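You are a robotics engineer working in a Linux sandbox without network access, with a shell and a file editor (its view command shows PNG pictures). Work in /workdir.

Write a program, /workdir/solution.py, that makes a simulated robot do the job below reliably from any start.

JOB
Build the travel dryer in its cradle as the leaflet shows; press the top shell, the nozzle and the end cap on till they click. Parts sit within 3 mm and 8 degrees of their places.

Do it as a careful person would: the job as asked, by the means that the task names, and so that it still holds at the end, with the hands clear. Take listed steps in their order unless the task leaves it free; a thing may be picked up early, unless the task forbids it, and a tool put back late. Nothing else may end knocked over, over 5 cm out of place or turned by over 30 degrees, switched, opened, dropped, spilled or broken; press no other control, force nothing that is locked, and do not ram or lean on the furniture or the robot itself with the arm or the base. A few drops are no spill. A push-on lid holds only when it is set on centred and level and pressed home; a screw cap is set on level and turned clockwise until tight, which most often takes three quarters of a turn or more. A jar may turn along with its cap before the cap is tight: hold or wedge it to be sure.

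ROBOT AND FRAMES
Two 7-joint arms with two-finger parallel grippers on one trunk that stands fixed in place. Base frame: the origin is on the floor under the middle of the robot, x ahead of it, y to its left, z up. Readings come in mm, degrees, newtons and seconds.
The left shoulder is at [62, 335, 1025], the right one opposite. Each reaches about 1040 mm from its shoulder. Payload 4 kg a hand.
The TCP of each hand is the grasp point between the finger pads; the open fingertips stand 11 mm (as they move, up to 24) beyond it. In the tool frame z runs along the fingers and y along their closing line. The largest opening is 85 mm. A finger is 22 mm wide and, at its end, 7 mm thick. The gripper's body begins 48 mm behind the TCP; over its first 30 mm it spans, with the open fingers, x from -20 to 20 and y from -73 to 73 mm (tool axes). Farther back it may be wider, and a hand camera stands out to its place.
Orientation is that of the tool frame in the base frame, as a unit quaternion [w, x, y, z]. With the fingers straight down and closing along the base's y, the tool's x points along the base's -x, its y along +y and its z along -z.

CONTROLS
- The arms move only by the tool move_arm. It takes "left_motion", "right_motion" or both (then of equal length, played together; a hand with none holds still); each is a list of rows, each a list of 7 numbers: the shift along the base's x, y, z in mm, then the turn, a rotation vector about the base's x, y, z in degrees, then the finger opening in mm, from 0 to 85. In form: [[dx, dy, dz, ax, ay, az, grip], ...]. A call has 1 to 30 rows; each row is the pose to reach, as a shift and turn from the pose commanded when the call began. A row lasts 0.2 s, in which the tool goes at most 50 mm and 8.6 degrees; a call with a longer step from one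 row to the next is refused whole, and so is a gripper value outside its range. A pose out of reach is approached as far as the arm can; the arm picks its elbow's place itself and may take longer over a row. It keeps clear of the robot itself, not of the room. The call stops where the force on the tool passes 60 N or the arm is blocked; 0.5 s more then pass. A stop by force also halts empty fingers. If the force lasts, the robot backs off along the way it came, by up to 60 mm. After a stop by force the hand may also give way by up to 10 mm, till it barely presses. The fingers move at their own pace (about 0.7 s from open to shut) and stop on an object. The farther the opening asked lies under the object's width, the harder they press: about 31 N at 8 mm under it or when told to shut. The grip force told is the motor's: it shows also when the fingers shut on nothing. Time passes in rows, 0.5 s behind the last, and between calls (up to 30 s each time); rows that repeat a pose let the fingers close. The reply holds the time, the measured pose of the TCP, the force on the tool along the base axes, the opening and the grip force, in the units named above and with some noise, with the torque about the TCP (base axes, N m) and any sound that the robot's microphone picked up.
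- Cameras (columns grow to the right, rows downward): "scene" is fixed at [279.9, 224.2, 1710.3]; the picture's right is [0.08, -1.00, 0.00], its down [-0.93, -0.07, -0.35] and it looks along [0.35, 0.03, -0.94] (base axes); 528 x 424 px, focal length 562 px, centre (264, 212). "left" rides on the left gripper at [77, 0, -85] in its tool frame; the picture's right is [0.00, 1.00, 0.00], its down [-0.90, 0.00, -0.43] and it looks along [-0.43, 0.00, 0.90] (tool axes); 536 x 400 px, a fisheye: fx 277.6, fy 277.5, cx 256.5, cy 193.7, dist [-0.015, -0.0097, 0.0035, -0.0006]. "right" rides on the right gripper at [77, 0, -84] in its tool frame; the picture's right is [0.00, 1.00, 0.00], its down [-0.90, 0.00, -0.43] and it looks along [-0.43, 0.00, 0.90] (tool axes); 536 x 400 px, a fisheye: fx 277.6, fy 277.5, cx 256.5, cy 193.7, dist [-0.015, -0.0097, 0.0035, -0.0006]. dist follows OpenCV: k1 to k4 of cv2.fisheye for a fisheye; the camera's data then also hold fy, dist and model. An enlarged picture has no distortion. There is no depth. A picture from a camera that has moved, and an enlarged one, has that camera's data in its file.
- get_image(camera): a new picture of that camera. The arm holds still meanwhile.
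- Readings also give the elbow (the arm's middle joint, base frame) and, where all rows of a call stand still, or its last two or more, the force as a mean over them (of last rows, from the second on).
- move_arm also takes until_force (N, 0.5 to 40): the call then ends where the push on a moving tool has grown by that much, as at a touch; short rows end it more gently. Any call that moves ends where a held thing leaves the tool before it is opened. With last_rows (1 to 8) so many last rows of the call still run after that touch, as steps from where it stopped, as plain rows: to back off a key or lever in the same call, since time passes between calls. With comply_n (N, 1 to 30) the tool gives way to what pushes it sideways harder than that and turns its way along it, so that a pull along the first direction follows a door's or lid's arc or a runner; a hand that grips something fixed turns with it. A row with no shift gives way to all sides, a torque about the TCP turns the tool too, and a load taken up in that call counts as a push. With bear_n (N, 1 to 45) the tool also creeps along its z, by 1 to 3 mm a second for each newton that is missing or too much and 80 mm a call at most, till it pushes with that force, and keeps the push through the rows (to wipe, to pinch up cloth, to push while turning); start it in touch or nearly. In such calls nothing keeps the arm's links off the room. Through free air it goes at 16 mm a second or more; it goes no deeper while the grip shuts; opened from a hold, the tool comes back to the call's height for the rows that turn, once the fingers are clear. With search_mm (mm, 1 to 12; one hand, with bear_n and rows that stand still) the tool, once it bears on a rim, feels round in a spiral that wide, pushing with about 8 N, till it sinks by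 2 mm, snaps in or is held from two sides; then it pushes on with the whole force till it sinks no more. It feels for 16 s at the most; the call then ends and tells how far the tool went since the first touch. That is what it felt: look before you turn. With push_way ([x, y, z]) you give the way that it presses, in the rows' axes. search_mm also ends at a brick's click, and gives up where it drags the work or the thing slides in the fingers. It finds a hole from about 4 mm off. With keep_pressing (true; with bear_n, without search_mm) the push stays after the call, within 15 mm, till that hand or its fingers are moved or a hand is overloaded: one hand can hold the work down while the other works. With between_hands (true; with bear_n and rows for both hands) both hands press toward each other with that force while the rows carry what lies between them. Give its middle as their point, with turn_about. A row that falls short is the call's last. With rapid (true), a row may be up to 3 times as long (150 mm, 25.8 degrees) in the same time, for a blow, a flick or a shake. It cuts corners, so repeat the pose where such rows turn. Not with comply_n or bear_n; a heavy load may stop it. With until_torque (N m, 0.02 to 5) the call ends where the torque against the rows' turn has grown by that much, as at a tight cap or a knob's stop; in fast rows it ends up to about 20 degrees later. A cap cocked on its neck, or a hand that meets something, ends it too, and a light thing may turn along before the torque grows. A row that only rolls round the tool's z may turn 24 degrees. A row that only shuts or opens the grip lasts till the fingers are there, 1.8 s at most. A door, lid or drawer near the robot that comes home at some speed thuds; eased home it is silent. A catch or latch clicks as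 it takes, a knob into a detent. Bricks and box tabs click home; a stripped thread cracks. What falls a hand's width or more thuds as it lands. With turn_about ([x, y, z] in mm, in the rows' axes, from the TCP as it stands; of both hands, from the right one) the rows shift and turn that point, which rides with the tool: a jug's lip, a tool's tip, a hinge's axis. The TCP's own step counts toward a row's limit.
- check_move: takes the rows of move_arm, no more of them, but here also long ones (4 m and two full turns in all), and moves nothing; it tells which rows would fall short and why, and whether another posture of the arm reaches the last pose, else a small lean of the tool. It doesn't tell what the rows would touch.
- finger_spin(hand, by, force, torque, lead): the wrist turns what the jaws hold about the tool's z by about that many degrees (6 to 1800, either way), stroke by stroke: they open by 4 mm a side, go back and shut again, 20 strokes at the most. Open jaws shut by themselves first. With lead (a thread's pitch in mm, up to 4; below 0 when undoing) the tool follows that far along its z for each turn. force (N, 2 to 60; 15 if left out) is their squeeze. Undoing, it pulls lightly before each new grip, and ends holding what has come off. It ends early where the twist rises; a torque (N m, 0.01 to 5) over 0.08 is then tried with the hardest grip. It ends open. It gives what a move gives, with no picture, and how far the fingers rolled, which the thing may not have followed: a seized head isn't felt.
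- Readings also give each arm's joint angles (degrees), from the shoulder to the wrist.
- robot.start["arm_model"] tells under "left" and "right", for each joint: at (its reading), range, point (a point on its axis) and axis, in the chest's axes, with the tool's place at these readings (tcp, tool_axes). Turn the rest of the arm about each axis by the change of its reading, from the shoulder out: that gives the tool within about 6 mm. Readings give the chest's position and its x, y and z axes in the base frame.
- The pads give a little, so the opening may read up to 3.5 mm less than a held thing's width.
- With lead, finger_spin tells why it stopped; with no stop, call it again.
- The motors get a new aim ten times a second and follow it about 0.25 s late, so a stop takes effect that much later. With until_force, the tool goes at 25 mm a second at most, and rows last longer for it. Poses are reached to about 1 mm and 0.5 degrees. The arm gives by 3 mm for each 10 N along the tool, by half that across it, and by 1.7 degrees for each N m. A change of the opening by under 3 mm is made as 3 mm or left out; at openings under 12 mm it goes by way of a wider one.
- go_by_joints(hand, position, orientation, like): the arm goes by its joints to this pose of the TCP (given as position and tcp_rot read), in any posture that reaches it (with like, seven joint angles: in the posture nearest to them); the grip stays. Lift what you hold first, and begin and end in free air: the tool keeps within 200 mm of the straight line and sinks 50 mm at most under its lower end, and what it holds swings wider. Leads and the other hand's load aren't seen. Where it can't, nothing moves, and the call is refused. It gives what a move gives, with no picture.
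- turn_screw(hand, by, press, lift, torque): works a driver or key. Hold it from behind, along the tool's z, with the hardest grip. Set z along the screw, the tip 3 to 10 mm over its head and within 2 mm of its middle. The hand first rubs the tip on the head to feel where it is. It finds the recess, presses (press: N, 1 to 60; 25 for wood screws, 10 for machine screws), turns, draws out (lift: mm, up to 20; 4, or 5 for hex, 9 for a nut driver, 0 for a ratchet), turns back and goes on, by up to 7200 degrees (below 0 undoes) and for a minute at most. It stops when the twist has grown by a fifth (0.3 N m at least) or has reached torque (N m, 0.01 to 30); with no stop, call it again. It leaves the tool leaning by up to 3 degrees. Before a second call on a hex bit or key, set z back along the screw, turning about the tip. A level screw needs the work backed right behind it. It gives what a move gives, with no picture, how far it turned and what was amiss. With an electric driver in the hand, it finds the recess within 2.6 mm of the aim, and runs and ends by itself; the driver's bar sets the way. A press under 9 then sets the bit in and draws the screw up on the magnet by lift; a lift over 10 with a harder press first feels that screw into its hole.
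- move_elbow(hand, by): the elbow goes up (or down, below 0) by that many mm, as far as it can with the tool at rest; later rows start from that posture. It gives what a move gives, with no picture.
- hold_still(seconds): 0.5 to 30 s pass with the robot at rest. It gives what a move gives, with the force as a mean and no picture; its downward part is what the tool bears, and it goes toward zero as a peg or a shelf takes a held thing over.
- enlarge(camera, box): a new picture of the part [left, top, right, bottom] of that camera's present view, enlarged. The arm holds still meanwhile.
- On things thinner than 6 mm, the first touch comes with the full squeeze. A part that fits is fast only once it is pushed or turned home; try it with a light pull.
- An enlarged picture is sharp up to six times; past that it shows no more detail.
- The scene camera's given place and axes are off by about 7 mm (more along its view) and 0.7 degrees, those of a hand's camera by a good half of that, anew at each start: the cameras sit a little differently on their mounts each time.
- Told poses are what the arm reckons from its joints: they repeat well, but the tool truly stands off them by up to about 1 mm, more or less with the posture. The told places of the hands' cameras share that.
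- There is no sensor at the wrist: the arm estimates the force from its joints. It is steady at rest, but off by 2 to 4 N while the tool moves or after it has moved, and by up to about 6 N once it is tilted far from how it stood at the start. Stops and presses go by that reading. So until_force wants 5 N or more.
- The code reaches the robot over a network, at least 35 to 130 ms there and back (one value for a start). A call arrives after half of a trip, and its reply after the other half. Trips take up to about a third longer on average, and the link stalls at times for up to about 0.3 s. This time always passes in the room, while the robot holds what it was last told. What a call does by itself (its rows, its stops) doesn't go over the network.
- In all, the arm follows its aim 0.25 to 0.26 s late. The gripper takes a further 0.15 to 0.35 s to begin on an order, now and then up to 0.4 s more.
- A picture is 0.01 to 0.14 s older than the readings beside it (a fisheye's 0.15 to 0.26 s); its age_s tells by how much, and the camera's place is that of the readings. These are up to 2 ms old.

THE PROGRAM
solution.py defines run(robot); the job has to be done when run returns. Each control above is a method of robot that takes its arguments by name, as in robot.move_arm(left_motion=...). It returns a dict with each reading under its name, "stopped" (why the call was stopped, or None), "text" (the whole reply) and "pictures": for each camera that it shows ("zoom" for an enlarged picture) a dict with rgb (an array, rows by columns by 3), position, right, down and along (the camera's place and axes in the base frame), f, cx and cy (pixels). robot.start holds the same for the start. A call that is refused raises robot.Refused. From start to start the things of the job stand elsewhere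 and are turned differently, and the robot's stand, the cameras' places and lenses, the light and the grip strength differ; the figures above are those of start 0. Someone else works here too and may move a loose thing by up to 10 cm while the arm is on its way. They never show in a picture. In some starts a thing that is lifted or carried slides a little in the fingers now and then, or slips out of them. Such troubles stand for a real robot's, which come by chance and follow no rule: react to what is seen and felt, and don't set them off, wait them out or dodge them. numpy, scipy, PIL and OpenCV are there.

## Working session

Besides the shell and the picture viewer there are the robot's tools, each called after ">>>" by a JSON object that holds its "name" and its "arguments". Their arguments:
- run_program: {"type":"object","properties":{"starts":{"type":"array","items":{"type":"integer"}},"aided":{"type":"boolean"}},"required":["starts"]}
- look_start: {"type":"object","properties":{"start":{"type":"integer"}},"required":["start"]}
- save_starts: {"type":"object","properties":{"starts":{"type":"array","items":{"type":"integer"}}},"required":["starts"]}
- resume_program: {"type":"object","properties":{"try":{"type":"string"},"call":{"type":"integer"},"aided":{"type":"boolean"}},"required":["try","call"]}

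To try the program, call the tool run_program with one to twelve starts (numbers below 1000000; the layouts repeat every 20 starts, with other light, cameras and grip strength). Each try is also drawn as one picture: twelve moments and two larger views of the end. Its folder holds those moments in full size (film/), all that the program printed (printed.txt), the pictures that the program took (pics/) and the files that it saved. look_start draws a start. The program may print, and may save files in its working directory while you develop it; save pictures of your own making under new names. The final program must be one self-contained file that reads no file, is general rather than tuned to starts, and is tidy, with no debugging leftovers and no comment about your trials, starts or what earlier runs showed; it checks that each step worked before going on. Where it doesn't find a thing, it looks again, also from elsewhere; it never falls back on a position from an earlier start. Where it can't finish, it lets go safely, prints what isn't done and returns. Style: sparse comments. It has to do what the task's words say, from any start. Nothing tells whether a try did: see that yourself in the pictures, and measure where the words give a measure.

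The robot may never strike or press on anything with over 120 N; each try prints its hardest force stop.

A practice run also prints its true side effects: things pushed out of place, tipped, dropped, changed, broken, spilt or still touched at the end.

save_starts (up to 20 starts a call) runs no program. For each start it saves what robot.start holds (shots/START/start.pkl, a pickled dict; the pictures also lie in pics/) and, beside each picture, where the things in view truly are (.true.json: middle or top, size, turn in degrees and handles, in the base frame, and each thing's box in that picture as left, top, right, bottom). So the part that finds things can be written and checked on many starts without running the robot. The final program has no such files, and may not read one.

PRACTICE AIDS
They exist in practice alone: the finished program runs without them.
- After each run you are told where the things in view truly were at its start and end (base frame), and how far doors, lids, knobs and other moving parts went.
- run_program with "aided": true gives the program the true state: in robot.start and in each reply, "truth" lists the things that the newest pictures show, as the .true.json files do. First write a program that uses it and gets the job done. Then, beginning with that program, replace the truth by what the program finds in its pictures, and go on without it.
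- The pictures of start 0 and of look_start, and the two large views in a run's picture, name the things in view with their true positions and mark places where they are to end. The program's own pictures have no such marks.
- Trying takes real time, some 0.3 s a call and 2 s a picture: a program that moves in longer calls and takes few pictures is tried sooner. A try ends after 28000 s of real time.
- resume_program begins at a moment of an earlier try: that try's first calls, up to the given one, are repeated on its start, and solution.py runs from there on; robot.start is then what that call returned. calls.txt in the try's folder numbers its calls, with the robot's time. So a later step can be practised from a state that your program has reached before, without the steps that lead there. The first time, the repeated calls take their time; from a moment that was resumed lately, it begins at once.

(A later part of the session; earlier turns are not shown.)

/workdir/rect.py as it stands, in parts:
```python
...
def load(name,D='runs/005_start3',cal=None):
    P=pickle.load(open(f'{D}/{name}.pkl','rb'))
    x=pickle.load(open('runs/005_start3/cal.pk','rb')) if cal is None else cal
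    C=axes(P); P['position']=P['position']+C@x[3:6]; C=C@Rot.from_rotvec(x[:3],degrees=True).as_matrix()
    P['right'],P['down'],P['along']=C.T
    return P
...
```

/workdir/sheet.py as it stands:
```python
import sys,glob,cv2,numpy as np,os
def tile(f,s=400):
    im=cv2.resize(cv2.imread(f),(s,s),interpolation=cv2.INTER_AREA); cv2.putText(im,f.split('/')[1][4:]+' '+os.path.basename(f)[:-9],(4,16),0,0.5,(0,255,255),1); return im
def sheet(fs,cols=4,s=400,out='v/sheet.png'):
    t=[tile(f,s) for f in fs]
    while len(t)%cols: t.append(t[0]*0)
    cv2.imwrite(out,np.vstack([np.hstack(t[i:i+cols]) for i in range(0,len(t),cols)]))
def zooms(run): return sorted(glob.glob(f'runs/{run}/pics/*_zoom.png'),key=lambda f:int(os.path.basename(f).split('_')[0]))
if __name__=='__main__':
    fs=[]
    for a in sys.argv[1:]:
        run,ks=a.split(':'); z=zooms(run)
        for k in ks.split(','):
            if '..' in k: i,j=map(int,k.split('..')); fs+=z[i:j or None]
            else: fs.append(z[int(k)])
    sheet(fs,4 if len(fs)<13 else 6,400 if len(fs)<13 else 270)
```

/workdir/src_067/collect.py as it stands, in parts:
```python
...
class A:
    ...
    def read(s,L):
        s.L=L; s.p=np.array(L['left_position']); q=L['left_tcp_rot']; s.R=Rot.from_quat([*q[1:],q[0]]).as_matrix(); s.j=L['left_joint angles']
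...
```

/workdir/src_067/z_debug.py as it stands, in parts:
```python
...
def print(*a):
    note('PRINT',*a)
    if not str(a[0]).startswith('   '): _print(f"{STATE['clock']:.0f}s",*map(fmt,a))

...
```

View /workdir/v/sheet.png

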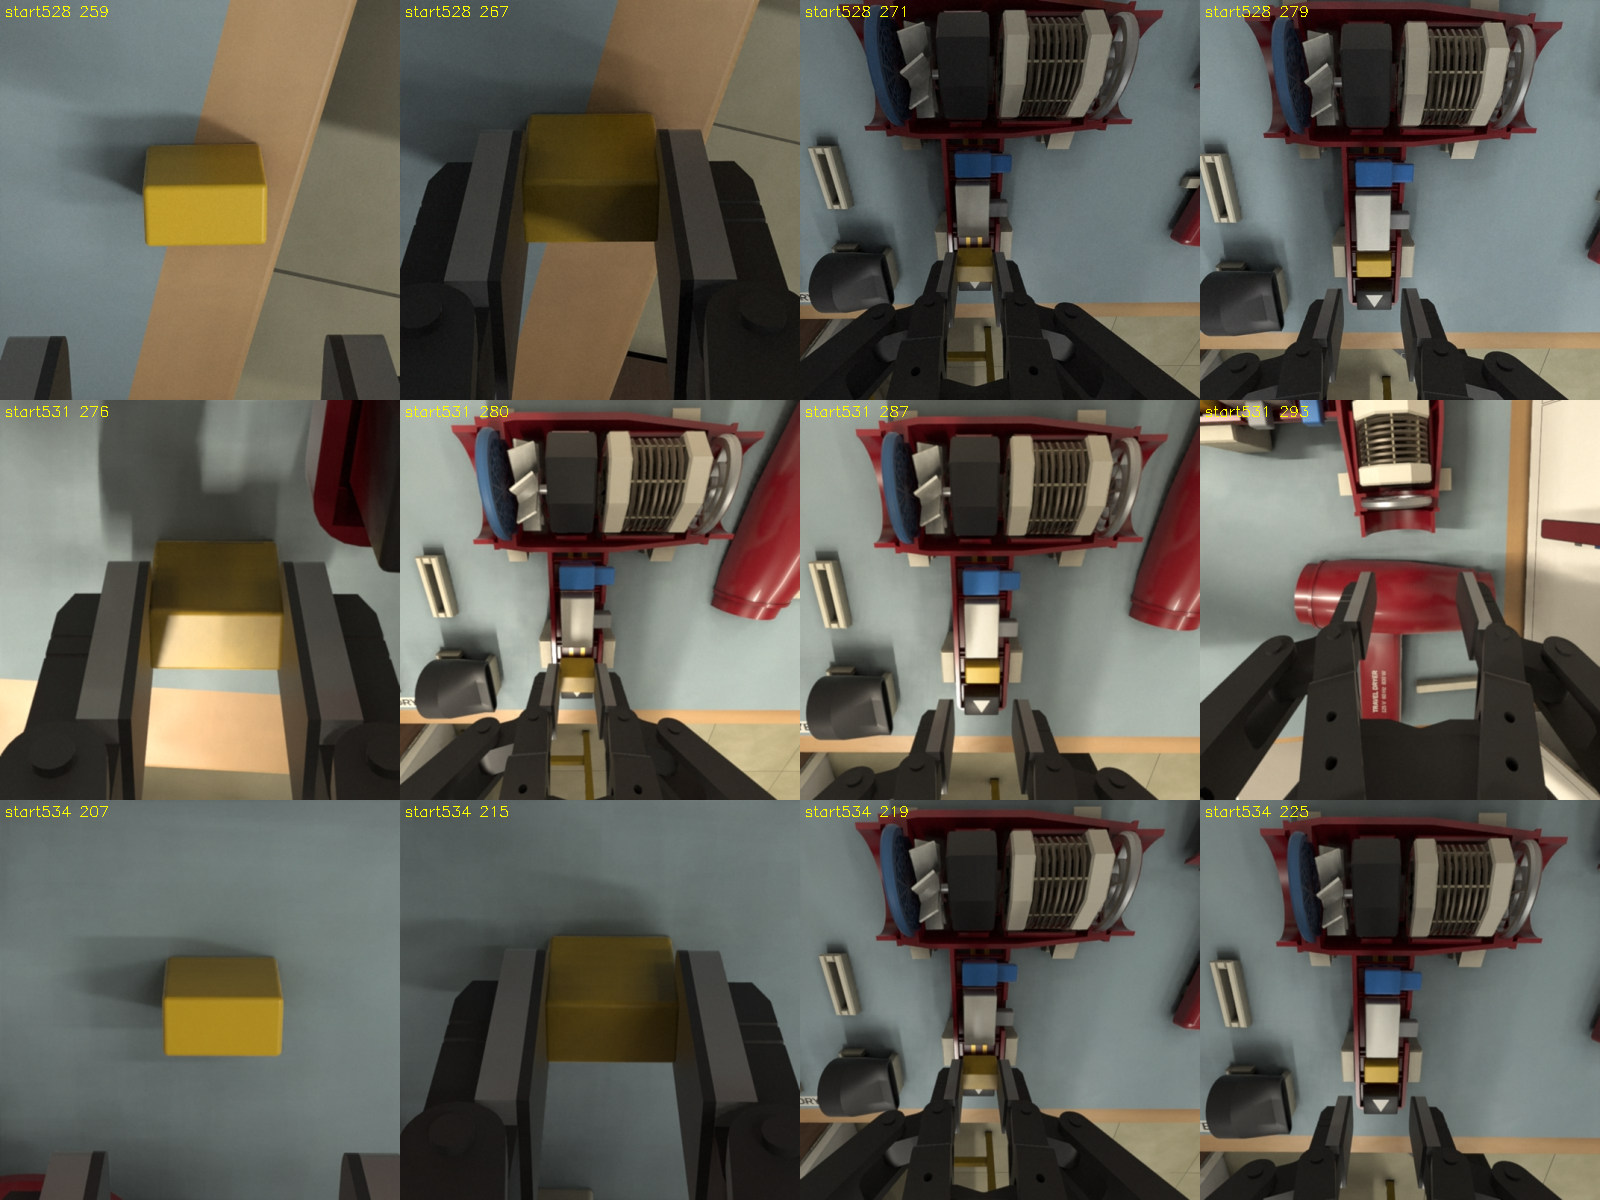

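View /workdir/runs/067_start532/film.png

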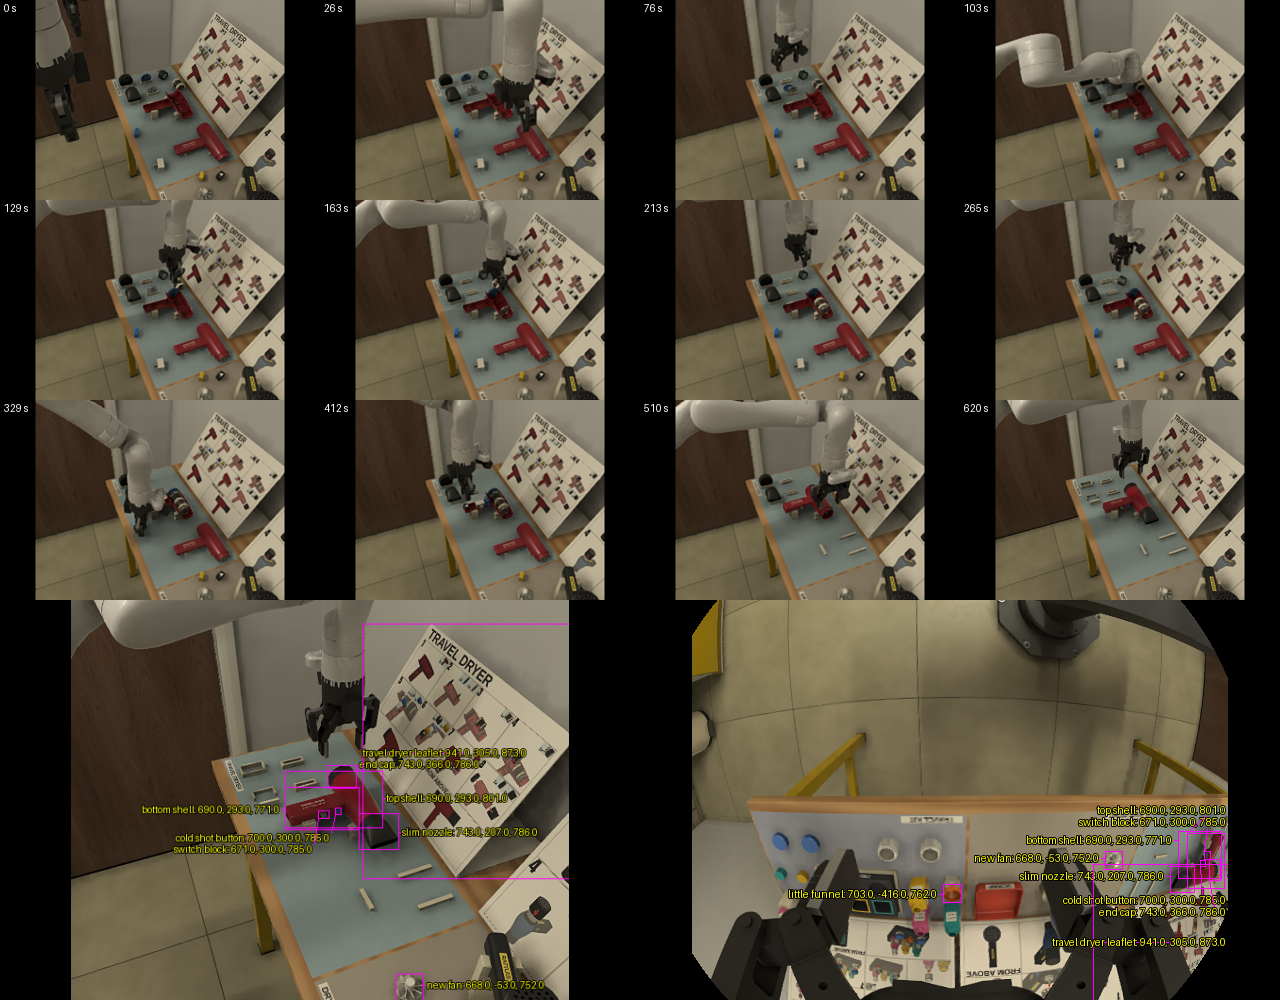

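>>> {"name": "run_program", "arguments": {"starts": [636,637,638,639,640,641,642,643,644,645,646,647]}}

```text
start 636: the program ran to its end; ended at 492 s after 352 calls; force stops 0; side effects: none; picture: runs/068_start636/film.png
truly, at the start (base frame, mm): heater middle [775.0, 432.0, 760.0], turned 169.0 degrees; fan motor middle [702.0, 543.0, 760.0], turned -114.0 degrees; mouth grille middle [682.0, 420.0, 761.0], turned 0.0 degrees; intake screen middle [682.0, 500.0, 764.0], turned 0.0 degrees; cold shot button middle [604.0, 101.0, 750.0], turned 122.0 degrees; switch block middle [553.0, 175.0, 750.0], turned 63.0 degrees; capacitor middle [563.0, 57.0, 750.0], turned -112.0 degrees; cord inlet middle [795.0, -10.0, 750.0], turned 140.0 degrees; top shell middle [730.0, 98.0, 763.0], turned -90.0 degrees; slim nozzle middle [596.0, 410.0, 766.0], turned 90.0 degrees; end cap middle [595.0, 511.0, 769.0], turned 180.0 degrees; bottom shell middle [690.0, 293.0, 771.0], turned -90.0 degrees; new fan middle [668.0, -53.0, 752.0], turned -90.0 degrees; filter cap middle [728.0, -188.0, 884.0], turned -25.0 degrees
truly, at the end (base frame, mm): heater middle [743.0, 271.0, 786.0], turned -100.0 degrees; fan motor middle [743.0, 319.0, 786.0], turned 0.0 degrees; mouth grille middle [743.0, 240.0, 786.0], turned 177.0 degrees; intake screen middle [743.0, 347.0, 786.0], turned -4.0 degrees; cold shot button middle [700.0, 300.0, 785.0], turned -90.0 degrees; switch block middle [671.0, 301.0, 785.0], turned -90.0 degrees; capacitor middle [642.0, 307.0, 785.0], turned -90.0 degrees; cord inlet middle [618.0, 307.0, 785.0], turned -90.0 degrees; top shell middle [690.0, 293.0, 801.0], turned -90.0 degrees; slim nozzle middle [743.0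, 207.0, 786.0], turned 177.0 degrees; end cap middle [743.0, 366.0, 786.0], turned 179.0 degrees; bottom shell middle [690.0, 293.0, 771.0], turned -90.0 degrees; travel dryer leaflet middle [927.0, 289.0, 873.0], turned -89.0 degrees; little funnel middle [703.0, -416.0, 762.0], turned -90.0 degrees
fan motor: it slipped from the fingers; trying again

start 637: the program ran to its end; ended at 548 s after 390 calls; force stops 0; side effects: none; picture: runs/068_start637/film.png
truly, at the start (base frame, mm): heater middle [776.0, 407.0, 760.0], turned -174.0 degrees; fan motor middle [748.0, 514.0, 760.0], turned -109.0 degrees; mouth grille middle [682.0, 420.0, 761.0], turned 0.0 degrees; intake screen middle [682.0, 500.0, 764.0], turned 0.0 degrees; cold shot button middle [576.0, 315.0, 750.0], turned -89.0 degrees; switch block middle [569.0, 230.0, 750.0], turned 105.0 degrees; capacitor middle [717.0, 448.0, 750.0], turned 174.0 degrees; cord inlet middle [558.0, 94.0, 750.0], turned -162.0 degrees; top shell middle [677.0, 88.0, 761.0], turned -89.0 degrees; slim nozzle middle [596.0, 410.0, 766.0], turned 90.0 degrees; end cap middle [595.0, 511.0, 769.0], turned 180.0 degrees; new fan middle [668.0, -53.0, 752.0], turned -90.0 degrees; filter cap middle [728.0, -188.0, 884.0], turned -25.0 degrees; bottom shell middle [690.0, 293.0, 771.0], turned -90.0 degrees; blow-dryer body middle [750.0, -142.0, 813.0], turned -25.0 degrees
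truly, at the end (base frame, mm): heater middle [743.0, 272.0, 786.0], turned -94.0 degrees; fan motor middle [743.0, 318.0, 786.0], turned -92.0 degrees; mouth grille middle [743.0, 240.0, 786.0], turned -52.0 degrees; intake screen middle [743.0, 347.0, 786.0], turned -125.0 degrees; cold shot button middle [700.0, 300.0, 785.0], turned -91.0 degrees; switch block middle [671.0, 300.0, 785.0], turned -90.0 degrees; capacitor middle [642.0, 306.0, 785.0], turned 90.0 degrees; cord inlet middle [619.0, 307.0, 785.0], turned -90.0 degrees; top shell middle [690.0, 293.0, 801.0], turned -90.0 degrees; slim nozzle middle [743.0, 206.0, 786.0], turned 180.0 degrees; end cap middle [743.0, 366.0, 786.0], turned 179.0 degrees; bottom shell middle [690.0, 293.0, 771.0], turned -90.0 degrees; travel dryer leaflet middle [933.0, 302.0, 873.0], turned -88.0 degrees; little funnel middle [703.0, -416.0, 762.0], turned -90.0 degrees; new fan middle [668.0, -53.0, 752.0], turned -90.0 degrees
cold shot button: it slipped from the fingers; trying again
cold shot button: it slipped from the fingers; trying again

start 638: the program ran to its end; ended at 517 s after 358 calls; force stops 0; side effects: none; picture: runs/068_start638/film.png
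truly, at the start (base frame, mm): heater middle [789.0, 465.0, 760.0], turned -162.0 degrees; fan motor middle [760.0, 575.0, 760.0], turned -89.0 degrees; mouth grille middle [682.0, 470.0, 761.0], turned 0.0 degrees; intake screen middle [682.0, 550.0, 764.0], turned 0.0 degrees; cold shot button middle [806.0, 388.0, 750.0], turned -115.0 degrees; switch block middle [599.0, 14.0, 750.0], turned -150.0 degrees; capacitor middle [559.0, 308.0, 750.0], turned 88.0 degrees; cord inlet middle [567.0, 233.0, 750.0], turned -95.0 degrees; top shell middle [723.0, 139.0, 763.0], turned -87.0 degrees; slim nozzle middle [596.0, 460.0, 766.0], turned 90.0 degrees; end cap middle [595.0, 561.0, 769.0], turned 180.0 degrees; new fan middle [668.0, -3.0, 752.0], turned -90.0 degrees; filter cap middle [728.0, -138.0, 884.0], turned -25.0 degrees; blow-dryer body middle [750.0, -92.0, 813.0], turned -25.0 degrees
truly, at the end (base frame, mm): heater middle [743.0, 321.0, 786.0], turned -85.0 degrees; fan motor middle [743.0, 368.0, 786.0], turned -92.0 degrees; mouth grille middle [743.0, 290.0, 786.0], turned 0.0 degrees; intake screen middle [743.0, 397.0, 786.0], turned 0.0 degrees; cold shot button middle [700.0, 350.0, 785.0], turned -90.0 degrees; switch block middle [671.0, 349.0, 785.0], turned -90.0 degrees; capacitor middle [641.0, 356.0, 785.0], turned 90.0 degrees; cord inlet middle [618.0, 356.0, 785.0], turned -90.0 degrees; top shell middle [690.0, 342.0, 801.0], turned -90.0 degrees; slim nozzle middle [743.0, 256.0, 785.0], turned -1.0 degrees; end cap middle [743.0, 416.0, 786.0], turned 178.0 degrees; bottom shell middle [690.0, 342.0, 771.0], turned -90.0 degrees; travel dryer leaflet middle [937.0, 343.0, 873.0], turned -90.0 degrees; new fan middle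 [668.0, -3.0, 752.0], turned -90.0 degrees; square lotion bottle middle [708.0, -433.0, 779.0], turned -82.0 degrees
intake screen: it slipped from the fingers; trying again

start 639: the program ran to its end; ended at 504 s after 370 calls; force stops 0; side effects: none; picture: runs/068_start639/film.png
truly, at the start (base frame, mm): heater middle [763.0, 409.0, 760.0], turned -174.0 degrees; fan motor middle [761.0, 521.0, 760.0], turned -140.0 degrees; mouth grille middle [682.0, 420.0, 761.0], turned 0.0 degrees; intake screen middle [682.0, 500.0, 764.0], turned 0.0 degrees; cold shot button middle [576.0, 327.0, 750.0], turned 91.0 degrees; switch block middle [580.0, 52.0, 750.0], turned 84.0 degrees; capacitor middle [558.0, -28.0, 750.0], turned 180.0 degrees; cord inlet middle [584.0, 100.0, 750.0], turned 126.0 degrees; top shell middle [706.0, 79.0, 763.0], turned 85.0 degrees; slim nozzle middle [596.0, 410.0, 766.0], turned 90.0 degrees; end cap middle [595.0, 511.0, 769.0], turned 180.0 degrees; square lotion bottle middle [708.0, -483.0, 779.0], turned -82.0 degrees; little funnel middle [703.0, -416.0, 762.0], turned -90.0 degrees; square spray bottle middle [788.0, -483.0, 779.0], turned -82.0 degrees; kit caddy middle [738.0, -621.0, 754.0], turned -90.0 degrees; square shampoo bottle middle [788.0, -416.0, 779.0], turned -82.0 degrees
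truly, at the end (base frame, mm): heater middle [743.0, 271.0, 786.0], turned -104.0 degrees; fan motor middle [743.0, 318.0, 786.0], turned -99.0 degrees; mouth grille middle [743.0, 240.0, 786.0], turned -1.0 degrees; intake screen middle [743.0, 347.0, 785.0], turned -147.0 degrees; cold shot button middle [700.0, 300.0, 785.0], turned -90.0 degrees; switch block middle [671.0, 300.0, 785.0], turned -90.0 degrees; capacitor middle [642.0, 306.0, 785.0], turned -90.0 degrees; cord inlet middle [619.0, 306.0, 785.0], turned -90.0 degrees; top shell middle [690.0, 292.0, 801.0], turned -90.0 degrees; slim nozzle middle [743.0, 206.0, 785.0], turned -179.0 degrees; end cap middle [743.0, 366.0, 786.0], turned 178.0 degrees; bottom shell middle [690.0, 292.0, 771.0], turned -90.0 degrees; travel dryer leaflet middle [931.0, 315.0, 873.0], turned -91.0 degrees; new fan middle [668.0, -53.0, 752.0], turned -90.0 degrees; little funnel middle [703.0, -416.0, 762.0], turned -90.0 degrees

start 640: the program ran to its end; ended at 445 s after 332 calls; force stops 0; side effects: none; picture: runs/068_start640/film.png
truly, at the start (base frame, mm): heater middle [750.0, 412.0, 760.0], turned -168.0 degrees; fan motor middle [773.0, 499.0, 760.0], turned -85.0 degrees; mouth grille middle [682.0, 420.0, 761.0], turned 0.0 degrees; intake screen middle [682.0, 500.0, 764.0], turned 0.0 degrees; cold shot button middle [608.0, -9.0, 750.0], turned -133.0 degrees; switch block middle [567.0, 216.0, 750.0], turned 95.0 degrees; capacitor middle [568.0, 270.0, 750.0], turned -33.0 degrees; cord inlet middle [803.0, 296.0, 750.0], turned 40.0 degrees; top shell middle [713.0, 110.0, 763.0], turned -100.0 degrees; slim nozzle middle [596.0, 410.0, 766.0], turned 90.0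 degrees; end cap middle [595.0, 511.0, 769.0], turned 180.0 degrees; new fan middle [668.0, -53.0, 752.0], turned -90.0 degrees; filter cap middle [728.0, -188.0, 884.0], turned -25.0 degrees
truly, at the end (base frame, mm): heater middle [743.0, 271.0, 786.0], turned -97.0 degrees; fan motor middle [743.0, 318.0, 786.0], turned -103.0 degrees; mouth grille middle [743.0, 239.0, 786.0], turned -66.0 degrees; intake screen middle [743.0, 347.0, 786.0], turned 0.0 degrees; cold shot button middle [700.0, 300.0, 785.0], turned -90.0 degrees; switch block middle [671.0, 300.0, 785.0], turned -90.0 degrees; capacitor middle [642.0, 306.0, 785.0], turned -91.0 degrees; top shell middle [690.0, 292.0, 801.0], turned -90.0 degrees; slim nozzle middle [744.0, 206.0, 786.0], turned 0.0 degrees; end cap middle [743.0, 366.0, 786.0], turned 178.0 degrees; bottom shell middle [690.0, 292.0, 771.0], turned -90.0 degrees; travel dryer leaflet middle [933.0, 301.0, 873.0], turned -90.0 degrees; new fan middle [668.0, -53.0, 752.0], turned -90.0 degrees; little funnel middle [703.0, -416.0, 762.0], turned -90.0 degrees

start 641: the program ran to its end; ended at 838 s after 693 calls; force stops 0; side effects: none; picture: runs/068_start641/film.png
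truly, at the start (base frame, mm): heater middle [756.0, 403.0, 760.0], turned -159.0 degrees; fan motor middle [790.0, 475.0, 760.0], turned -79.0 degrees; mouth grille middle [682.0, 370.0, 761.0], turned 0.0 degrees; intake screen middle [682.0, 450.0, 764.0], turned 0.0 degrees; cold shot button middle [615.0, -80.0, 750.0], turned -176.0 degrees; switch block middle [559.0, 145.0, 750.0], turned 84.0 degrees; capacitor middle [620.0, -14.0, 750.0], turned -62.0 degrees; cord inlet middle [583.0, 61.0, 750.0], turned 150.0 degrees; top shell middle [730.0, 48.0, 763.0], turned -90.0 degrees; slim nozzle middle [596.0, 360.0, 766.0], turned 90.0 degrees; end cap middle [595.0, 461.0, 769.0], turned 180.0 degrees; new fan middle [668.0, -103.0, 752.0], turned -90.0 degrees; filter cap middle [728.0, -238.0, 884.0], turned -25.0 degrees; lint basket middle [728.0, -238.0, 883.0], turned -90.0 degrees; blow-dryer body middle [749.0, -192.0, 813.0], turned -25.0 degrees; bottom shell middle [690.0, 243.0, 771.0], turned -90.0 degrees
truly, at the end (base frame, mm): heater middle [743.0, 221.0, 786.0], turned 70.0 degrees; fan motor middle [743.0, 269.0, 786.0], turned 91.0 degrees; mouth grille middle [743.0, 190.0, 786.0], turned 3.0 degrees; intake screen middle [743.0, 297.0, 786.0], turned 12.0 degrees; cold shot button middle [700.0, 251.0, 785.0], turned -90.0 degrees; switch block middle [671.0, 251.0, 785.0], turned -90.0 degrees; capacitor middle [641.0, 257.0, 785.0], turned 90.0 degrees; cord inlet middle [618.0, 257.0, 785.0], turned -90.0 degrees; top shell middle [690.0, 243.0, 801.0], turned -90.0 degrees; slim nozzle middle [743.0, 157.0, 785.0], turned 38.0 degrees; end cap middle [595.0, 460.0, 769.0], turned 180.0 degrees; bottom shell middle [690.0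, 243.0, 771.0], turned -90.0 degrees; travel dryer leaflet middle [940.0, 261.0, 873.0], turned -91.0 degrees; filter cap middle [728.0, -238.0, 884.0], turned -25.0 degrees; lint basket middle [728.0, -238.0, 883.0], turned -90.0 degrees
cold shot button: it slipped from the fingers; trying again
end cap: the hand fell short (out of reach); trying again
end cap: the hand fell short (out of reach); trying again
end cap: the hand fell short (out of reach); trying again
end cap: the hand fell short (out of reach); trying again
end cap: the hand fell short (out of reach); trying again
end cap: the hand fell short (out of reach); trying again
end cap: the hand fell short (out of reach); trying again
end cap: the hand fell short (out of reach); trying again
end cap: the hand fell short (out of reach); trying again
Giving up: the end cap will not go into its place. Not done: end cap

start 642: the program ran to its end; ended at 784 s after 580 calls; force stops 0; side effects: none; picture: runs/068_start642/film.png
truly, at the start (base frame, mm): heater middle [757.0, 365.0, 760.0], turned 176.0 degrees; fan motor middle [825.0, 482.0, 760.0], turned -107.0 degrees; mouth grille middle [682.0, 370.0, 761.0], turned 0.0 degrees; intake screen middle [682.0, 450.0, 764.0], turned 0.0 degrees; cold shot button middle [579.0, -29.0, 750.0], turned -77.0 degrees; switch block middle [570.0, 87.0, 750.0], turned 125.0 degrees; capacitor middle [554.0, 234.0, 750.0], turned 53.0 degrees; cord inlet middle [818.0, 235.0, 750.0], turned -66.0 degrees; top shell middle [731.0, 69.0, 763.0], turned -86.0 degrees; slim nozzle middle [596.0, 360.0, 766.0], turned 90.0 degrees; end cap middle [595.0, 461.0, 769.0], turned 180.0 degrees; new fan middle [668.0, -103.0, 752.0],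 turned -90.0 degrees
truly, at the end (base frame, mm): heater middle [743.0, 221.0, 786.0], turned -99.0 degrees; fan motor middle [743.0, 268.0, 786.0], turned -95.0 degrees; mouth grille middle [743.0, 189.0, 786.0], turned -38.0 degrees; intake screen middle [743.0, 297.0, 786.0], turned -14.0 degrees; cold shot button middle [700.0, 250.0, 785.0], turned -91.0 degrees; switch block middle [671.0, 250.0, 785.0], turned -90.0 degrees; capacitor middle [642.0, 256.0, 785.0], turned 90.0 degrees; cord inlet middle [618.0, 256.0, 785.0], turned -90.0 degrees; top shell middle [690.0, 242.0, 801.0], turned -90.0 degrees; slim nozzle middle [744.0, 155.0, 786.0], turned -31.0 degrees; end cap middle [745.0, 365.0, 751.0], turned -48.0 degrees; bottom shell middle [690.0, 242.0, 771.0], turned -90.0 degrees; travel dryer leaflet middle [943.0, 224.0, 873.0], turned -90.0 degrees; filter cap middle [728.0, -238.0, 884.0], turned -25.0 degrees; new fan middle [668.0, -103.0, 752.0], turned -90.0 degrees
switch block: it slipped from the fingers; trying again
cold shot button: it is not between the fingers as it should be; trying again
end cap: it is not between the fingers as it should be; trying again
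end cap: it is not between the fingers as it should be; trying again
end cap: it is not between the fingers as it should be; trying again
end cap: it is not between the fingers as it should be; trying again
end cap: it is not between the fingers as it should be; trying again
end cap: it is not between the fingers as it should be; trying again
end cap: it is not between the fingers as it should be; trying again
end cap: it is not between the fingers as it should be; trying again
end cap: it is not between the fingers as it should be; trying again
end cap: it is not between the fingers as it should be; trying again
end cap: it is not between the fingers as it should be; trying again
end cap: it is not between the fingers as it should be; trying again
end cap: it is not between the fingers as it should be; trying again
end cap: it is not between the fingers as it should be; trying again
Giving up: the end cap will not go into its place. Not done: end cap

start 643: the program ran to its end; ended at 430 s after 311 calls; force stops 0; side effects: none; picture: runs/068_start643/film.png
truly, at the start (base frame, mm): heater middle [766.0, 425.0, 760.0], turned 152.0 degrees; fan motor middle [830.0, 521.0, 760.0], turned -130.0 degrees; mouth grille middle [682.0, 420.0, 761.0], turned 0.0 degrees; intake screen middle [682.0, 500.0, 764.0], turned 0.0 degrees; cold shot button middle [623.0, 182.0, 750.0], turned -84.0 degrees; switch block middle [568.0, 178.0, 750.0], turned 60.0 degrees; capacitor middle [593.0, 11.0, 750.0], turned -13.0 degrees; cord inlet middle [562.0, 288.0, 750.0], turned 100.0 degrees; top shell middle [730.0, 98.0, 763.0], turned -90.0 degrees; slim nozzle middle [596.0, 410.0, 766.0], turned 90.0 degrees; end cap middle [595.0, 511.0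, 769.0], turned 180.0 degrees; filter cap middle [728.0, -188.0, 884.0], turned -25.0 degrees
truly, at the end (base frame, mm): heater middle [743.0, 271.0, 786.0], turned -113.0 degrees; fan motor middle [743.0, 318.0, 786.0], turned -101.0 degrees; mouth grille middle [743.0, 240.0, 786.0], turned 0.0 degrees; intake screen middle [743.0, 347.0, 786.0], turned 3.0 degrees; cold shot button middle [700.0, 300.0, 785.0], turned -90.0 degrees; switch block middle [672.0, 300.0, 785.0], turned -89.0 degrees; capacitor middle [642.0, 306.0, 785.0], turned 90.0 degrees; cord inlet middle [619.0, 306.0, 785.0], turned -90.0 degrees; top shell middle [690.0, 292.0, 801.0], turned -90.0 degrees; slim nozzle middle [743.0, 207.0, 786.0], turned -170.0 degrees; end cap middle [743.0, 366.0, 786.0], turned 178.0 degrees; bottom shell middle [690.0, 292.0, 771.0], turned -90.0 degrees; travel dryer leaflet middle [939.0, 255.0, 873.0], turned -91.0 degrees; little funnel middle [703.0, -416.0, 762.0], turned -90.0 degrees

start 644: the program ran to its end; ended at 439 s after 326 calls; force stops 0; side effects: none; picture: runs/068_start644/film.png
truly, at the start (base frame, mm): heater middle [781.0, 482.0, 760.0], turned 179.0 degrees; fan motor middle [836.0, 578.0, 760.0], turned -118.0 degrees; mouth grille middle [682.0, 470.0, 761.0], turned 0.0 degrees; intake screen middle [682.0, 550.0, 764.0], turned 0.0 degrees; cold shot button middle [683.0, 255.0, 750.0], turned -94.0 degrees; switch block middle [577.0, 178.0, 750.0], turned -156.0 degrees; capacitor middle [613.0, 116.0, 750.0], turned 12.0 degrees; cord inlet middle [559.0, 314.0, 750.0], turned 19.0 degrees; top shell middle [730.0, 148.0, 763.0], turned -90.0 degrees; slim nozzle middle [596.0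, 460.0, 766.0], turned 90.0 degrees; end cap middle [595.0, 561.0, 769.0], turned 180.0 degrees; square lotion bottle middle [708.0, -433.0, 779.0], turned -82.0 degrees; little funnel middle [703.0, -366.0, 762.0], turned -90.0 degrees; kit caddy middle [738.0, -571.0, 754.0], turned -90.0 degrees; square spray bottle middle [788.0, -433.0, 779.0], turned -82.0 degrees; square shampoo bottle middle [788.0, -366.0, 779.0], turned -82.0 degrees
truly, at the end (base frame, mm): heater middle [744.0, 322.0, 786.0], turned -110.0 degrees; fan motor middle [744.0, 368.0, 786.0], turned -96.0 degrees; mouth grille middle [743.0, 290.0, 786.0], turned -1.0 degrees; intake screen middle [743.0, 397.0, 785.0], turned -12.0 degrees; cold shot button middle [700.0, 350.0, 785.0], turned -90.0 degrees; switch block middle [671.0, 350.0, 785.0], turned -90.0 degrees; capacitor middle [642.0, 357.0, 785.0], turned 90.0 degrees; cord inlet middle [619.0, 356.0, 785.0], turned -90.0 degrees; top shell middle [690.0, 343.0, 801.0], turned -90.0 degrees; slim nozzle middle [743.0, 256.0, 785.0], turned 10.0 degrees; end cap middle [743.0, 416.0, 786.0], turned 179.0 degrees; bottom shell middle [690.0, 342.0, 771.0], turned -90.0 degrees; travel dryer leaflet middle [934.0, 325.0, 873.0], turned -91.0 degrees; new fan middle [668.0, -3.0, 752.0], turned -90.0 degrees; square lotion bottle middle [708.0, -433.0, 779.0], turned -82.0 degrees

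start 645: the program ran to its end; ended at 458 s after 334 calls; force stops 0; side effects: none; picture: runs/068_start645/film.png
truly, at the start (base frame, mm): heater middle [794.0, 542.0, 760.0], turned -171.0 degrees; fan motor middle [784.0, 610.0, 760.0], turned -96.0 degrees; mouth grille middle [682.0, 520.0, 761.0], turned 0.0 degrees; intake screen middle [682.0, 600.0, 764.0], turned 0.0 degrees; cold shot button middle [573.0, 418.0, 750.0], turned -72.0 degrees; switch block middle [604.0, 254.0, 750.0], turned 74.0 degrees; capacitor middle [590.0, 100.0, 750.0], turned 131.0 degrees; cord inlet middle [565.0, 197.0, 750.0], turned 96.0 degrees; top shell middle [734.0, 195.0, 763.0], turned -92.0 degrees; slim nozzle middle [596.0, 510.0, 766.0], turned 90.0 degrees; end cap middle [595.0, 611.0, 769.0], turned 180.0 degrees; filter cap middle [728.0, -88.0, 884.0], turned -25.0 degrees; lint basket middle [728.0, -88.0, 883.0], turned -90.0 degrees; bottom shell middle [690.0, 393.0, 771.0], turned -90.0 degrees; new fan middle [668.0, 47.0, 752.0], turned -90.0 degrees; blow-dryer body middle [750.0, -42.0, 813.0], turned -25.0 degrees
truly, at the end (base frame, mm): heater middle [743.0, 371.0, 786.0], turned -76.0 degrees; fan motor middle [743.0, 419.0, 786.0], turned -88.0 degrees; mouth grille middle [743.0, 339.0, 786.0], turned -5.0 degrees; intake screen middle [743.0, 447.0, 786.0], turned -1.0 degrees; cold shot button middle [700.0, 400.0, 785.0], turned -91.0 degrees; switch block middle [671.0, 400.0, 785.0], turned -90.0 degrees; capacitor middle [642.0, 406.0, 785.0], turned 90.0 degrees; cord inlet middle [619.0, 406.0, 785.0], turned -90.0 degrees; top shell middle [690.0, 392.0, 801.0], turned -90.0 degrees; slim nozzle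 middle [743.0, 306.0, 785.0], turned -180.0 degrees; end cap middle [743.0, 466.0, 786.0], turned 178.0 degrees; bottom shell middle [690.0, 392.0, 771.0], turned -90.0 degrees; travel dryer leaflet middle [935.0, 395.0, 873.0], turned -90.0 degrees; new fan middle [668.0, 47.0, 752.0], turned -90.0 degrees

start 646: the program ran to its end; ended at 765 s after 497 calls; force stops 0; side effects: none; picture: runs/068_start646/film.png
truly, at the start (base frame, mm): heater middle [776.0, 420.0, 760.0], turned -174.0 degrees; fan motor middle [789.0, 495.0, 760.0], turned -135.0 degrees; mouth grille middle [682.0, 420.0, 761.0], turned 0.0 degrees; intake screen middle [682.0, 500.0, 764.0], turned 0.0 degrees; cold shot button middle [562.0, 160.0, 750.0], turned 40.0 degrees; switch block middle [552.0, 91.0, 750.0], turned 113.0 degrees; capacitor middle [604.0, 107.0, 750.0], turned -20.0 degrees; cord inlet middle [605.0, 37.0, 750.0], turned 83.0 degrees; top shell middle [730.0, 98.0, 763.0], turned -90.0 degrees; slim nozzle middle [596.0, 410.0, 766.0], turned 90.0 degrees; end cap middle [595.0, 511.0, 769.0], turned 180.0 degrees; filter cap middle [728.0, -188.0, 884.0], turned -25.0 degrees; lint basket middle [728.0, -188.0, 883.0], turned -90.0 degrees; new fan middle [668.0, -53.0, 752.0], turned -90.0 degrees
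truly, at the end (base frame, mm): heater middle [744.0, 272.0, 786.0], turned 0.0 degrees; fan motor middle [743.0, 318.0, 786.0], turned -92.0 degrees; mouth grille middle [743.0, 239.0, 786.0], turned -59.0 degrees; intake screen middle [743.0, 347.0, 786.0], turned -19.0 degrees; cold shot button middle [701.0, 300.0, 785.0], turned -90.0 degrees; switch block middle [671.0, 300.0, 785.0], turned -90.0 degrees; capacitor middle [642.0, 307.0, 785.0], turned -90.0 degrees; cord inlet middle [619.0, 306.0, 785.0], turned -90.0 degrees; top shell middle [690.0, 292.0, 801.0], turned -90.0 degrees; slim nozzle middle [744.0, 205.0, 786.0], turned -44.0 degrees; end cap middle [743.0, 366.0, 786.0], turned 178.0 degrees; bottom shell middle [690.0, 292.0, 771.0], turned -90.0 degrees; travel dryer leaflet middle [938.0, 335.0, 873.0], turned -92.0 degrees; new fan middle [668.0, -53.0, 752.0], turned -90.0 degrees; little funnel middle [703.0, -416.0, 762.0], turned -90.0 degrees
heater: it slipped from the fingers; trying again

start 647: the program ran to its end; ended at 416 s after 322 calls; force stops 0; side effects: none; picture: runs/068_start647/film.png
truly, at the start (base frame, mm): heater middle [775.0, 369.0, 760.0], turned 169.0 degrees; fan motor middle [752.0, 445.0, 760.0], turned -117.0 degrees; mouth grille middle [682.0, 370.0, 761.0], turned 0.0 degrees; intake screen middle [682.0, 450.0, 764.0], turned 0.0 degrees; cold shot button middle [543.0, 254.0, 750.0], turned 90.0 degrees; switch block middle [567.0, 71.0, 750.0], turned -127.0 degrees; capacitor middle [577.0, 281.0, 750.0], turned 67.0 degrees; cord inlet middle [614.0, -78.0, 750.0], turned 40.0 degrees; top shell middle [703.0, 73.0, 759.0], turned -92.0 degrees; slim nozzle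 middle [596.0, 360.0, 766.0], turned 90.0 degrees; end cap middle [595.0, 461.0, 769.0], turned 180.0 degrees; bottom shell middle [690.0, 243.0, 771.0], turned -90.0 degrees; new fan middle [668.0, -103.0, 752.0], turned -90.0 degrees
truly, at the end (base frame, mm): heater middle [743.0, 221.0, 786.0], turned -85.0 degrees; fan motor middle [743.0, 268.0, 786.0], turned -88.0 degrees; mouth grille middle [743.0, 189.0, 786.0], turned -9.0 degrees; intake screen middle [743.0, 296.0, 786.0], turned -7.0 degrees; cold shot button middle [700.0, 250.0, 785.0], turned -90.0 degrees; switch block middle [671.0, 250.0, 785.0], turned -90.0 degrees; capacitor middle [642.0, 256.0, 785.0], turned 90.0 degrees; cord inlet middle [618.0, 256.0, 785.0], turned -90.0 degrees; top shell middle [690.0, 242.0, 801.0], turned -90.0 degrees; slim nozzle middle [743.0, 156.0, 786.0], turned -172.0 degrees; end cap middle [743.0, 316.0, 786.0], turned 179.0 degrees; bottom shell middle [690.0, 242.0, 771.0], turned -90.0 degrees; travel dryer leaflet middle [935.0, 245.0, 873.0], turned -90.0 degrees; filter cap middle [728.0, -238.0, 884.0], turned -25.0 degrees
```

```bash
cd /workdir && for r in 641 642; do python3 - <<EOF
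exec(open('/workdir/sheet.py').read().split("if __name__")[0])
import json,numpy as np
z=zooms('068_start$r'); print(len(z))
for i,f in enumerate(z):
    P=json.load(open(f[:-3]+'json'))
    if i>len(z)-(50 if $r==641 else 48): print(i,os.path.basename(f)[:3],np.round(P['position']),np.round(P['along'],2),end=' | ')
print()
EOF
done; tail -n 330 runs/068_start641/calls.txt | head -130 | awk '{printf "%s:%s%s ", $1,$2,substr($4,1,1)}'
```

```text
69
20 126 [743. 338. 924.] [-0.   -0.43 -0.9 ] | 21 133 [743. 338. 942.] [-0.   -0.43 -0.9 ] | 22 143 [571. 216. 917.] [-0.05 -0.43 -0.9 ] | 23 151 [566. 216. 859.] [-0.04 -0.43 -0.9 ] | 24 156 [670. 182. 916.] [ 0.01  0.44 -0.9 ] | 25 163 [670. 180. 943.] [ 0.01  0.43 -0.9 ] | 26 169 [ 624. -155.  925.] [-0.03  0.43 -0.9 ] | 27 174 [ 619. -156.  860.] [-0.02  0.43 -0.9 ] | 28 181 [ 758.  183. 1016.] [-0.43 -0.   -0.9 ] | 29 183 [696.  71. 948.] [-0.18  0.4  -0.9 ] | 30 186 [696. 211. 951.] [-0.18 -0.39 -0.9 ] | 31 206 [666. -16. 859.] [ 0.    0.82 -0.57] | 32 209 [695.  68. 949.] [-0.18  0.39 -0.9 ] | 33 211 [696. 207. 949.] [-0.18 -0.39 -0.9 ] | 34 214 [ 740.  138. 1014.] [-0.43  0.   -0.9 ] | 35 216 [662. 136. 953.] [-0.18  0.39 -0.9 ] | 36 218 [662. 274. 954.] [-0.18 -0.39 -0.9 ] | 37 240 [540. 186. 924.] [ 0.43  0.   -0.9 ] | 38 248 [540. 183. 860.] [ 0.43  0.01 -0.9 ] | 39 253 [776. 252. 917.] [-0.43 -0.   -0.9 ] | 40 282 [778. 251. 943.] [-0.43 -0.   -0.9 ] | 41 287 [549.  -6. 926.] [ 0.2   0.38 -0.9 ] | 42 294 [544.  -5. 861.] [ 0.22  0.37 -0.9 ] | 43 297 [695. 256. 917.] [-0.43  0.01 -0.9 ] | 44 304 [693. 257. 945.] [-0.42  0.   -0.91] | 45 311 [551. -41. 927.] [ 0.4   0.15 -0.9 ] | 46 318 [550. -50. 862.] [ 0.38  0.2  -0.9 ] | 47 322 [719. 258. 917.] [-0.43  0.01 -0.9 ] | 48 330 [719. 258. 945.] [-0.43 -0.   -0.9 ] | 49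 333 [775. 242. 995.] [-0.43 -0.   -0.9 ] | 50 342 [632.  61. 903.] [ 0.56  0.01 -0.83] | 51 364 [745.  69. 921.] [-0.43 -0.   -0.9 ] | 52 374 [732.  58. 866.] [-0.32  0.06 -0.95] | 53 377 [757. 257. 936.] [-0.33  0.   -0.94] | 54 387 [750. 257. 953.] [-0.33  0.   -0.94] | 55 418 [598. 292. 930.] [-0.    0.43 -0.9 ] | 56 425 [595. 294. 865.] [ 0.01  0.43 -0.9 ] | 57 429 [745.  68. 884.] [-0.    0.43 -0.9 ] | 58 452 [596. 385. 932.] [ 0.01  0.43 -0.9 ] | 59 473 [595. 386. 931.] [ 0.    0.44 -0.9 ] | 60 510 [595. 386. 931.] [ 0.    0.43 -0.9 ] | 61 533 [595. 386. 930.] [ 0.    0.43 -0.9 ] | 62 554 [595. 386. 931.] [ 0.    0.44 -0.9 ] | 63 591 [595. 387. 931.] [ 0.    0.43 -0.9 ] | 64 627 [595. 386. 931.] [-0.    0.43 -0.9 ] | 65 648 [595. 386. 931.] [ 0.    0.43 -0.9 ] | 66 669 [595. 387. 931.] [ 0.01  0.43 -0.9 ] | 67 705 [595. 386. 931.] [ 0.    0.43 -0.9 ] | 68 731 [594. 385. 930.] [ 0.01  0.43 -0.9 ] | 
78
31 186 [658. -12. 924.] [-0.42 -0.1  -0.9 ] | 32 194 [656. -13. 859.] [-0.42 -0.09 -0.9 ] | 33 200 [656. -13. 924.] [-0.42 -0.09 -0.9 ] | 34 204 [613. -96. 953.] [-0.18  0.39 -0.9 ] | 35 206 [612.  44. 954.] [-0.18 -0.39 -0.9 ] | 36 209 [ 657.  -26. 1015.] [-0.42 -0.   -0.91] | 37 211 [701. -93. 957.] [-0.13  0.36 -0.92] | 38 213 [701.  47. 953.] [-0.13 -0.42 -0.9 ] | 39 218 [736. -15. 933.] [-0.31 -0.1  -0.94] | 40 225 [742. -13. 869.] [-0.31 -0.1  -0.94] | 41 229 [766. 249. 925.] [-0.33  0.01 -0.94] | 42 237 [760. 251. 954.] [-0.33 -0.   -0.94] | 43 242 [712. 188. 893.] [ 0.59  0.26 -0.76] | 44 262 [775. 175. 926.] [-0.37 -0.22 -0.9 ] | 45 267 [776. 177. 861.] [-0.37 -0.22 -0.9 ] | 46 270 [696. 257. 918.] [-0.43 -0.   -0.9 ] | 47 278 [696. 257. 945.] [-0.42 -0.01 -0.91] | 48 283 [618. 188. 925.] [-0.34  0.26 -0.9 ] | 49 288 [617. 188. 861.] [-0.34  0.26 -0.9 ] | 50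 292 [720. 256. 917.] [-0.43  0.   -0.9 ] | 51 300 [719. 255. 944.] [-0.42  0.   -0.91] | 52 303 [776. 241. 994.] [-0.43  0.   -0.9 ] | 53 307 [808.  88. 923.] [-0.41 -0.03 -0.91] | 54 314 [807.  88. 859.] [-0.41 -0.03 -0.91] | 55 317 [768. 256. 928.] [-0.42  0.   -0.91] | 56 322 [769. 256. 952.] [-0.43  0.   -0.9 ] | 57 353 [600. 294. 930.] [-0.01  0.43 -0.9 ] | 58 358 [597. 293. 865.] [ 0.    0.43 -0.9 ] | 59 363 [744.  67. 885.] [-0.    0.43 -0.9 ] | 60 381 [600. 538. 932.] [-0.01 -0.43 -0.9 ] | 61 389 [597. 541. 866.] [ 0.   -0.43 -0.9 ] | 62 392 [744. 419. 883.] [ 0.   -0.43 -0.9 ] | 63 476 [744.  91. 884.] [ 0.    0.43 -0.9 ] | 64 519 [744. 395. 884.] [-0.   -0.43 -0.9 ] | 65 529 [744. 396. 883.] [ 0.   -0.43 -0.9 ] | 66 536 [744. 395. 884.] [-0.   -0.43 -0.9 ] | 67 545 [743. 395. 884.] [ 0.   -0.42 -0.91] | 68 553 [744. 396. 884.] [ 0.   -0.43 -0.9 ] | 69 561 [744. 397. 884.] [-0.   -0.44 -0.9 ] | 70 569 [744. 397. 883.] [-0.   -0.43 -0.9 ] | 71 578 [744. 396. 883.] [ 0.   -0.43 -0.9 ] | 72 588 [744. 396. 883.] [-0.   -0.44 -0.9 ] | 73 596 [744. 397. 883.] [-0.   -0.43 -0.9 ] | 74 605 [744. 396. 883.] [ 0.   -0.43 -0.9 ] | 75 613 [743. 396. 883.] [ 0.01 -0.43 -0.9 ] | 76 620 [744. 396. 883.] [ 0.   -0.43 -0.9 ] | 77 627 [744. 396. 883.] [-0.   -0.43 -0.9 ] | 
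364:517.1m 365:518.7m 366:519.9m 367:521.6m 368:522.6m 369:524.2m 370:527.5m 371:528.9m 372:530.1m 373:530.2c 374:531.7m 375:534.9m 376:535.8m 377:535.9e 378:537.1c 379:538.3m 380:539.3m 381:540.2m 382:542.2m 383:544.0m 384:544.0e 385:545.9m 386:548.7m 387:550.1m 388:550.2e 389:551.5m 390:552.5m 391:554.2m 392:555.0m 393:555.8m 394:556.6m 395:557.4m 396:558.1m 397:558.9m 398:559.9m 399:561.5m 400:562.6m 401:562.8c 402:562.9c 403:562.9c 404:563.0c 405:563.4c 406:563.5c 407:564.9m 408:567.3m 409:568.3m 410:568.4e 411:569.5c 412:570.5m 413:575.3m 414:576.1m 415:576.9m 416:577.7m 417:578.4m 418:579.2m 419:580.0m 420:581.1m 421:582.2m 422:582.4c 423:582.5c 424:582.5c 425:582.6c 426:582.9c 427:583.0c 428:587.6m 429:588.6m 430:588.8e 431:589.9c 432:590.0c 433:590.0c 434:590.1c 435:590.5c 436:590.5c 437:591.7m 438:592.7m 439:593.7m 440:595.7m 441:597.8m 442:598.8m 443:599.8m 444:601.5m 445:602.9m 446:604.3m 447:604.4c 448:605.4m 449:610.2m 450:611.0m 451:611.8m 452:612.5m 453:613.3m 454:614.2m 455:614.9m 456:616.2m 457:617.3m 458:617.5c 459:617.5c 460:617.6c 461:617.7c 462:618.0c 463:618.1c 464:622.8m 465:623.8m 466:623.8e 467:624.9c 468:625.0c 469:625.1c 470:625.1c 471:625.5c 472:625.6c 473:626.8m 474:628.9m 475:630.9m 476:631.9m 477:632.9m 478:634.4m 479:636.0m 480:637.2m 481:637.3c 482:637.4c 483:637.5c 484:637.5c 485:637.9c 486:638.0c 487:639.0m 488:640.0m 489:640.0e 490:641.2c 491:642.2m 492:647.2m 493:648.0m 
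```

>>> {"name": "save_starts", "arguments": {"starts": [641,642]}}

```text
shots/641: start.pkl, pics/000_scene.true.json, pics/000_right.true.json, pics/000_left.true.json
shots/642: start.pkl, pics/000_scene.true.json, pics/000_right.true.json, pics/000_left.true.json
```

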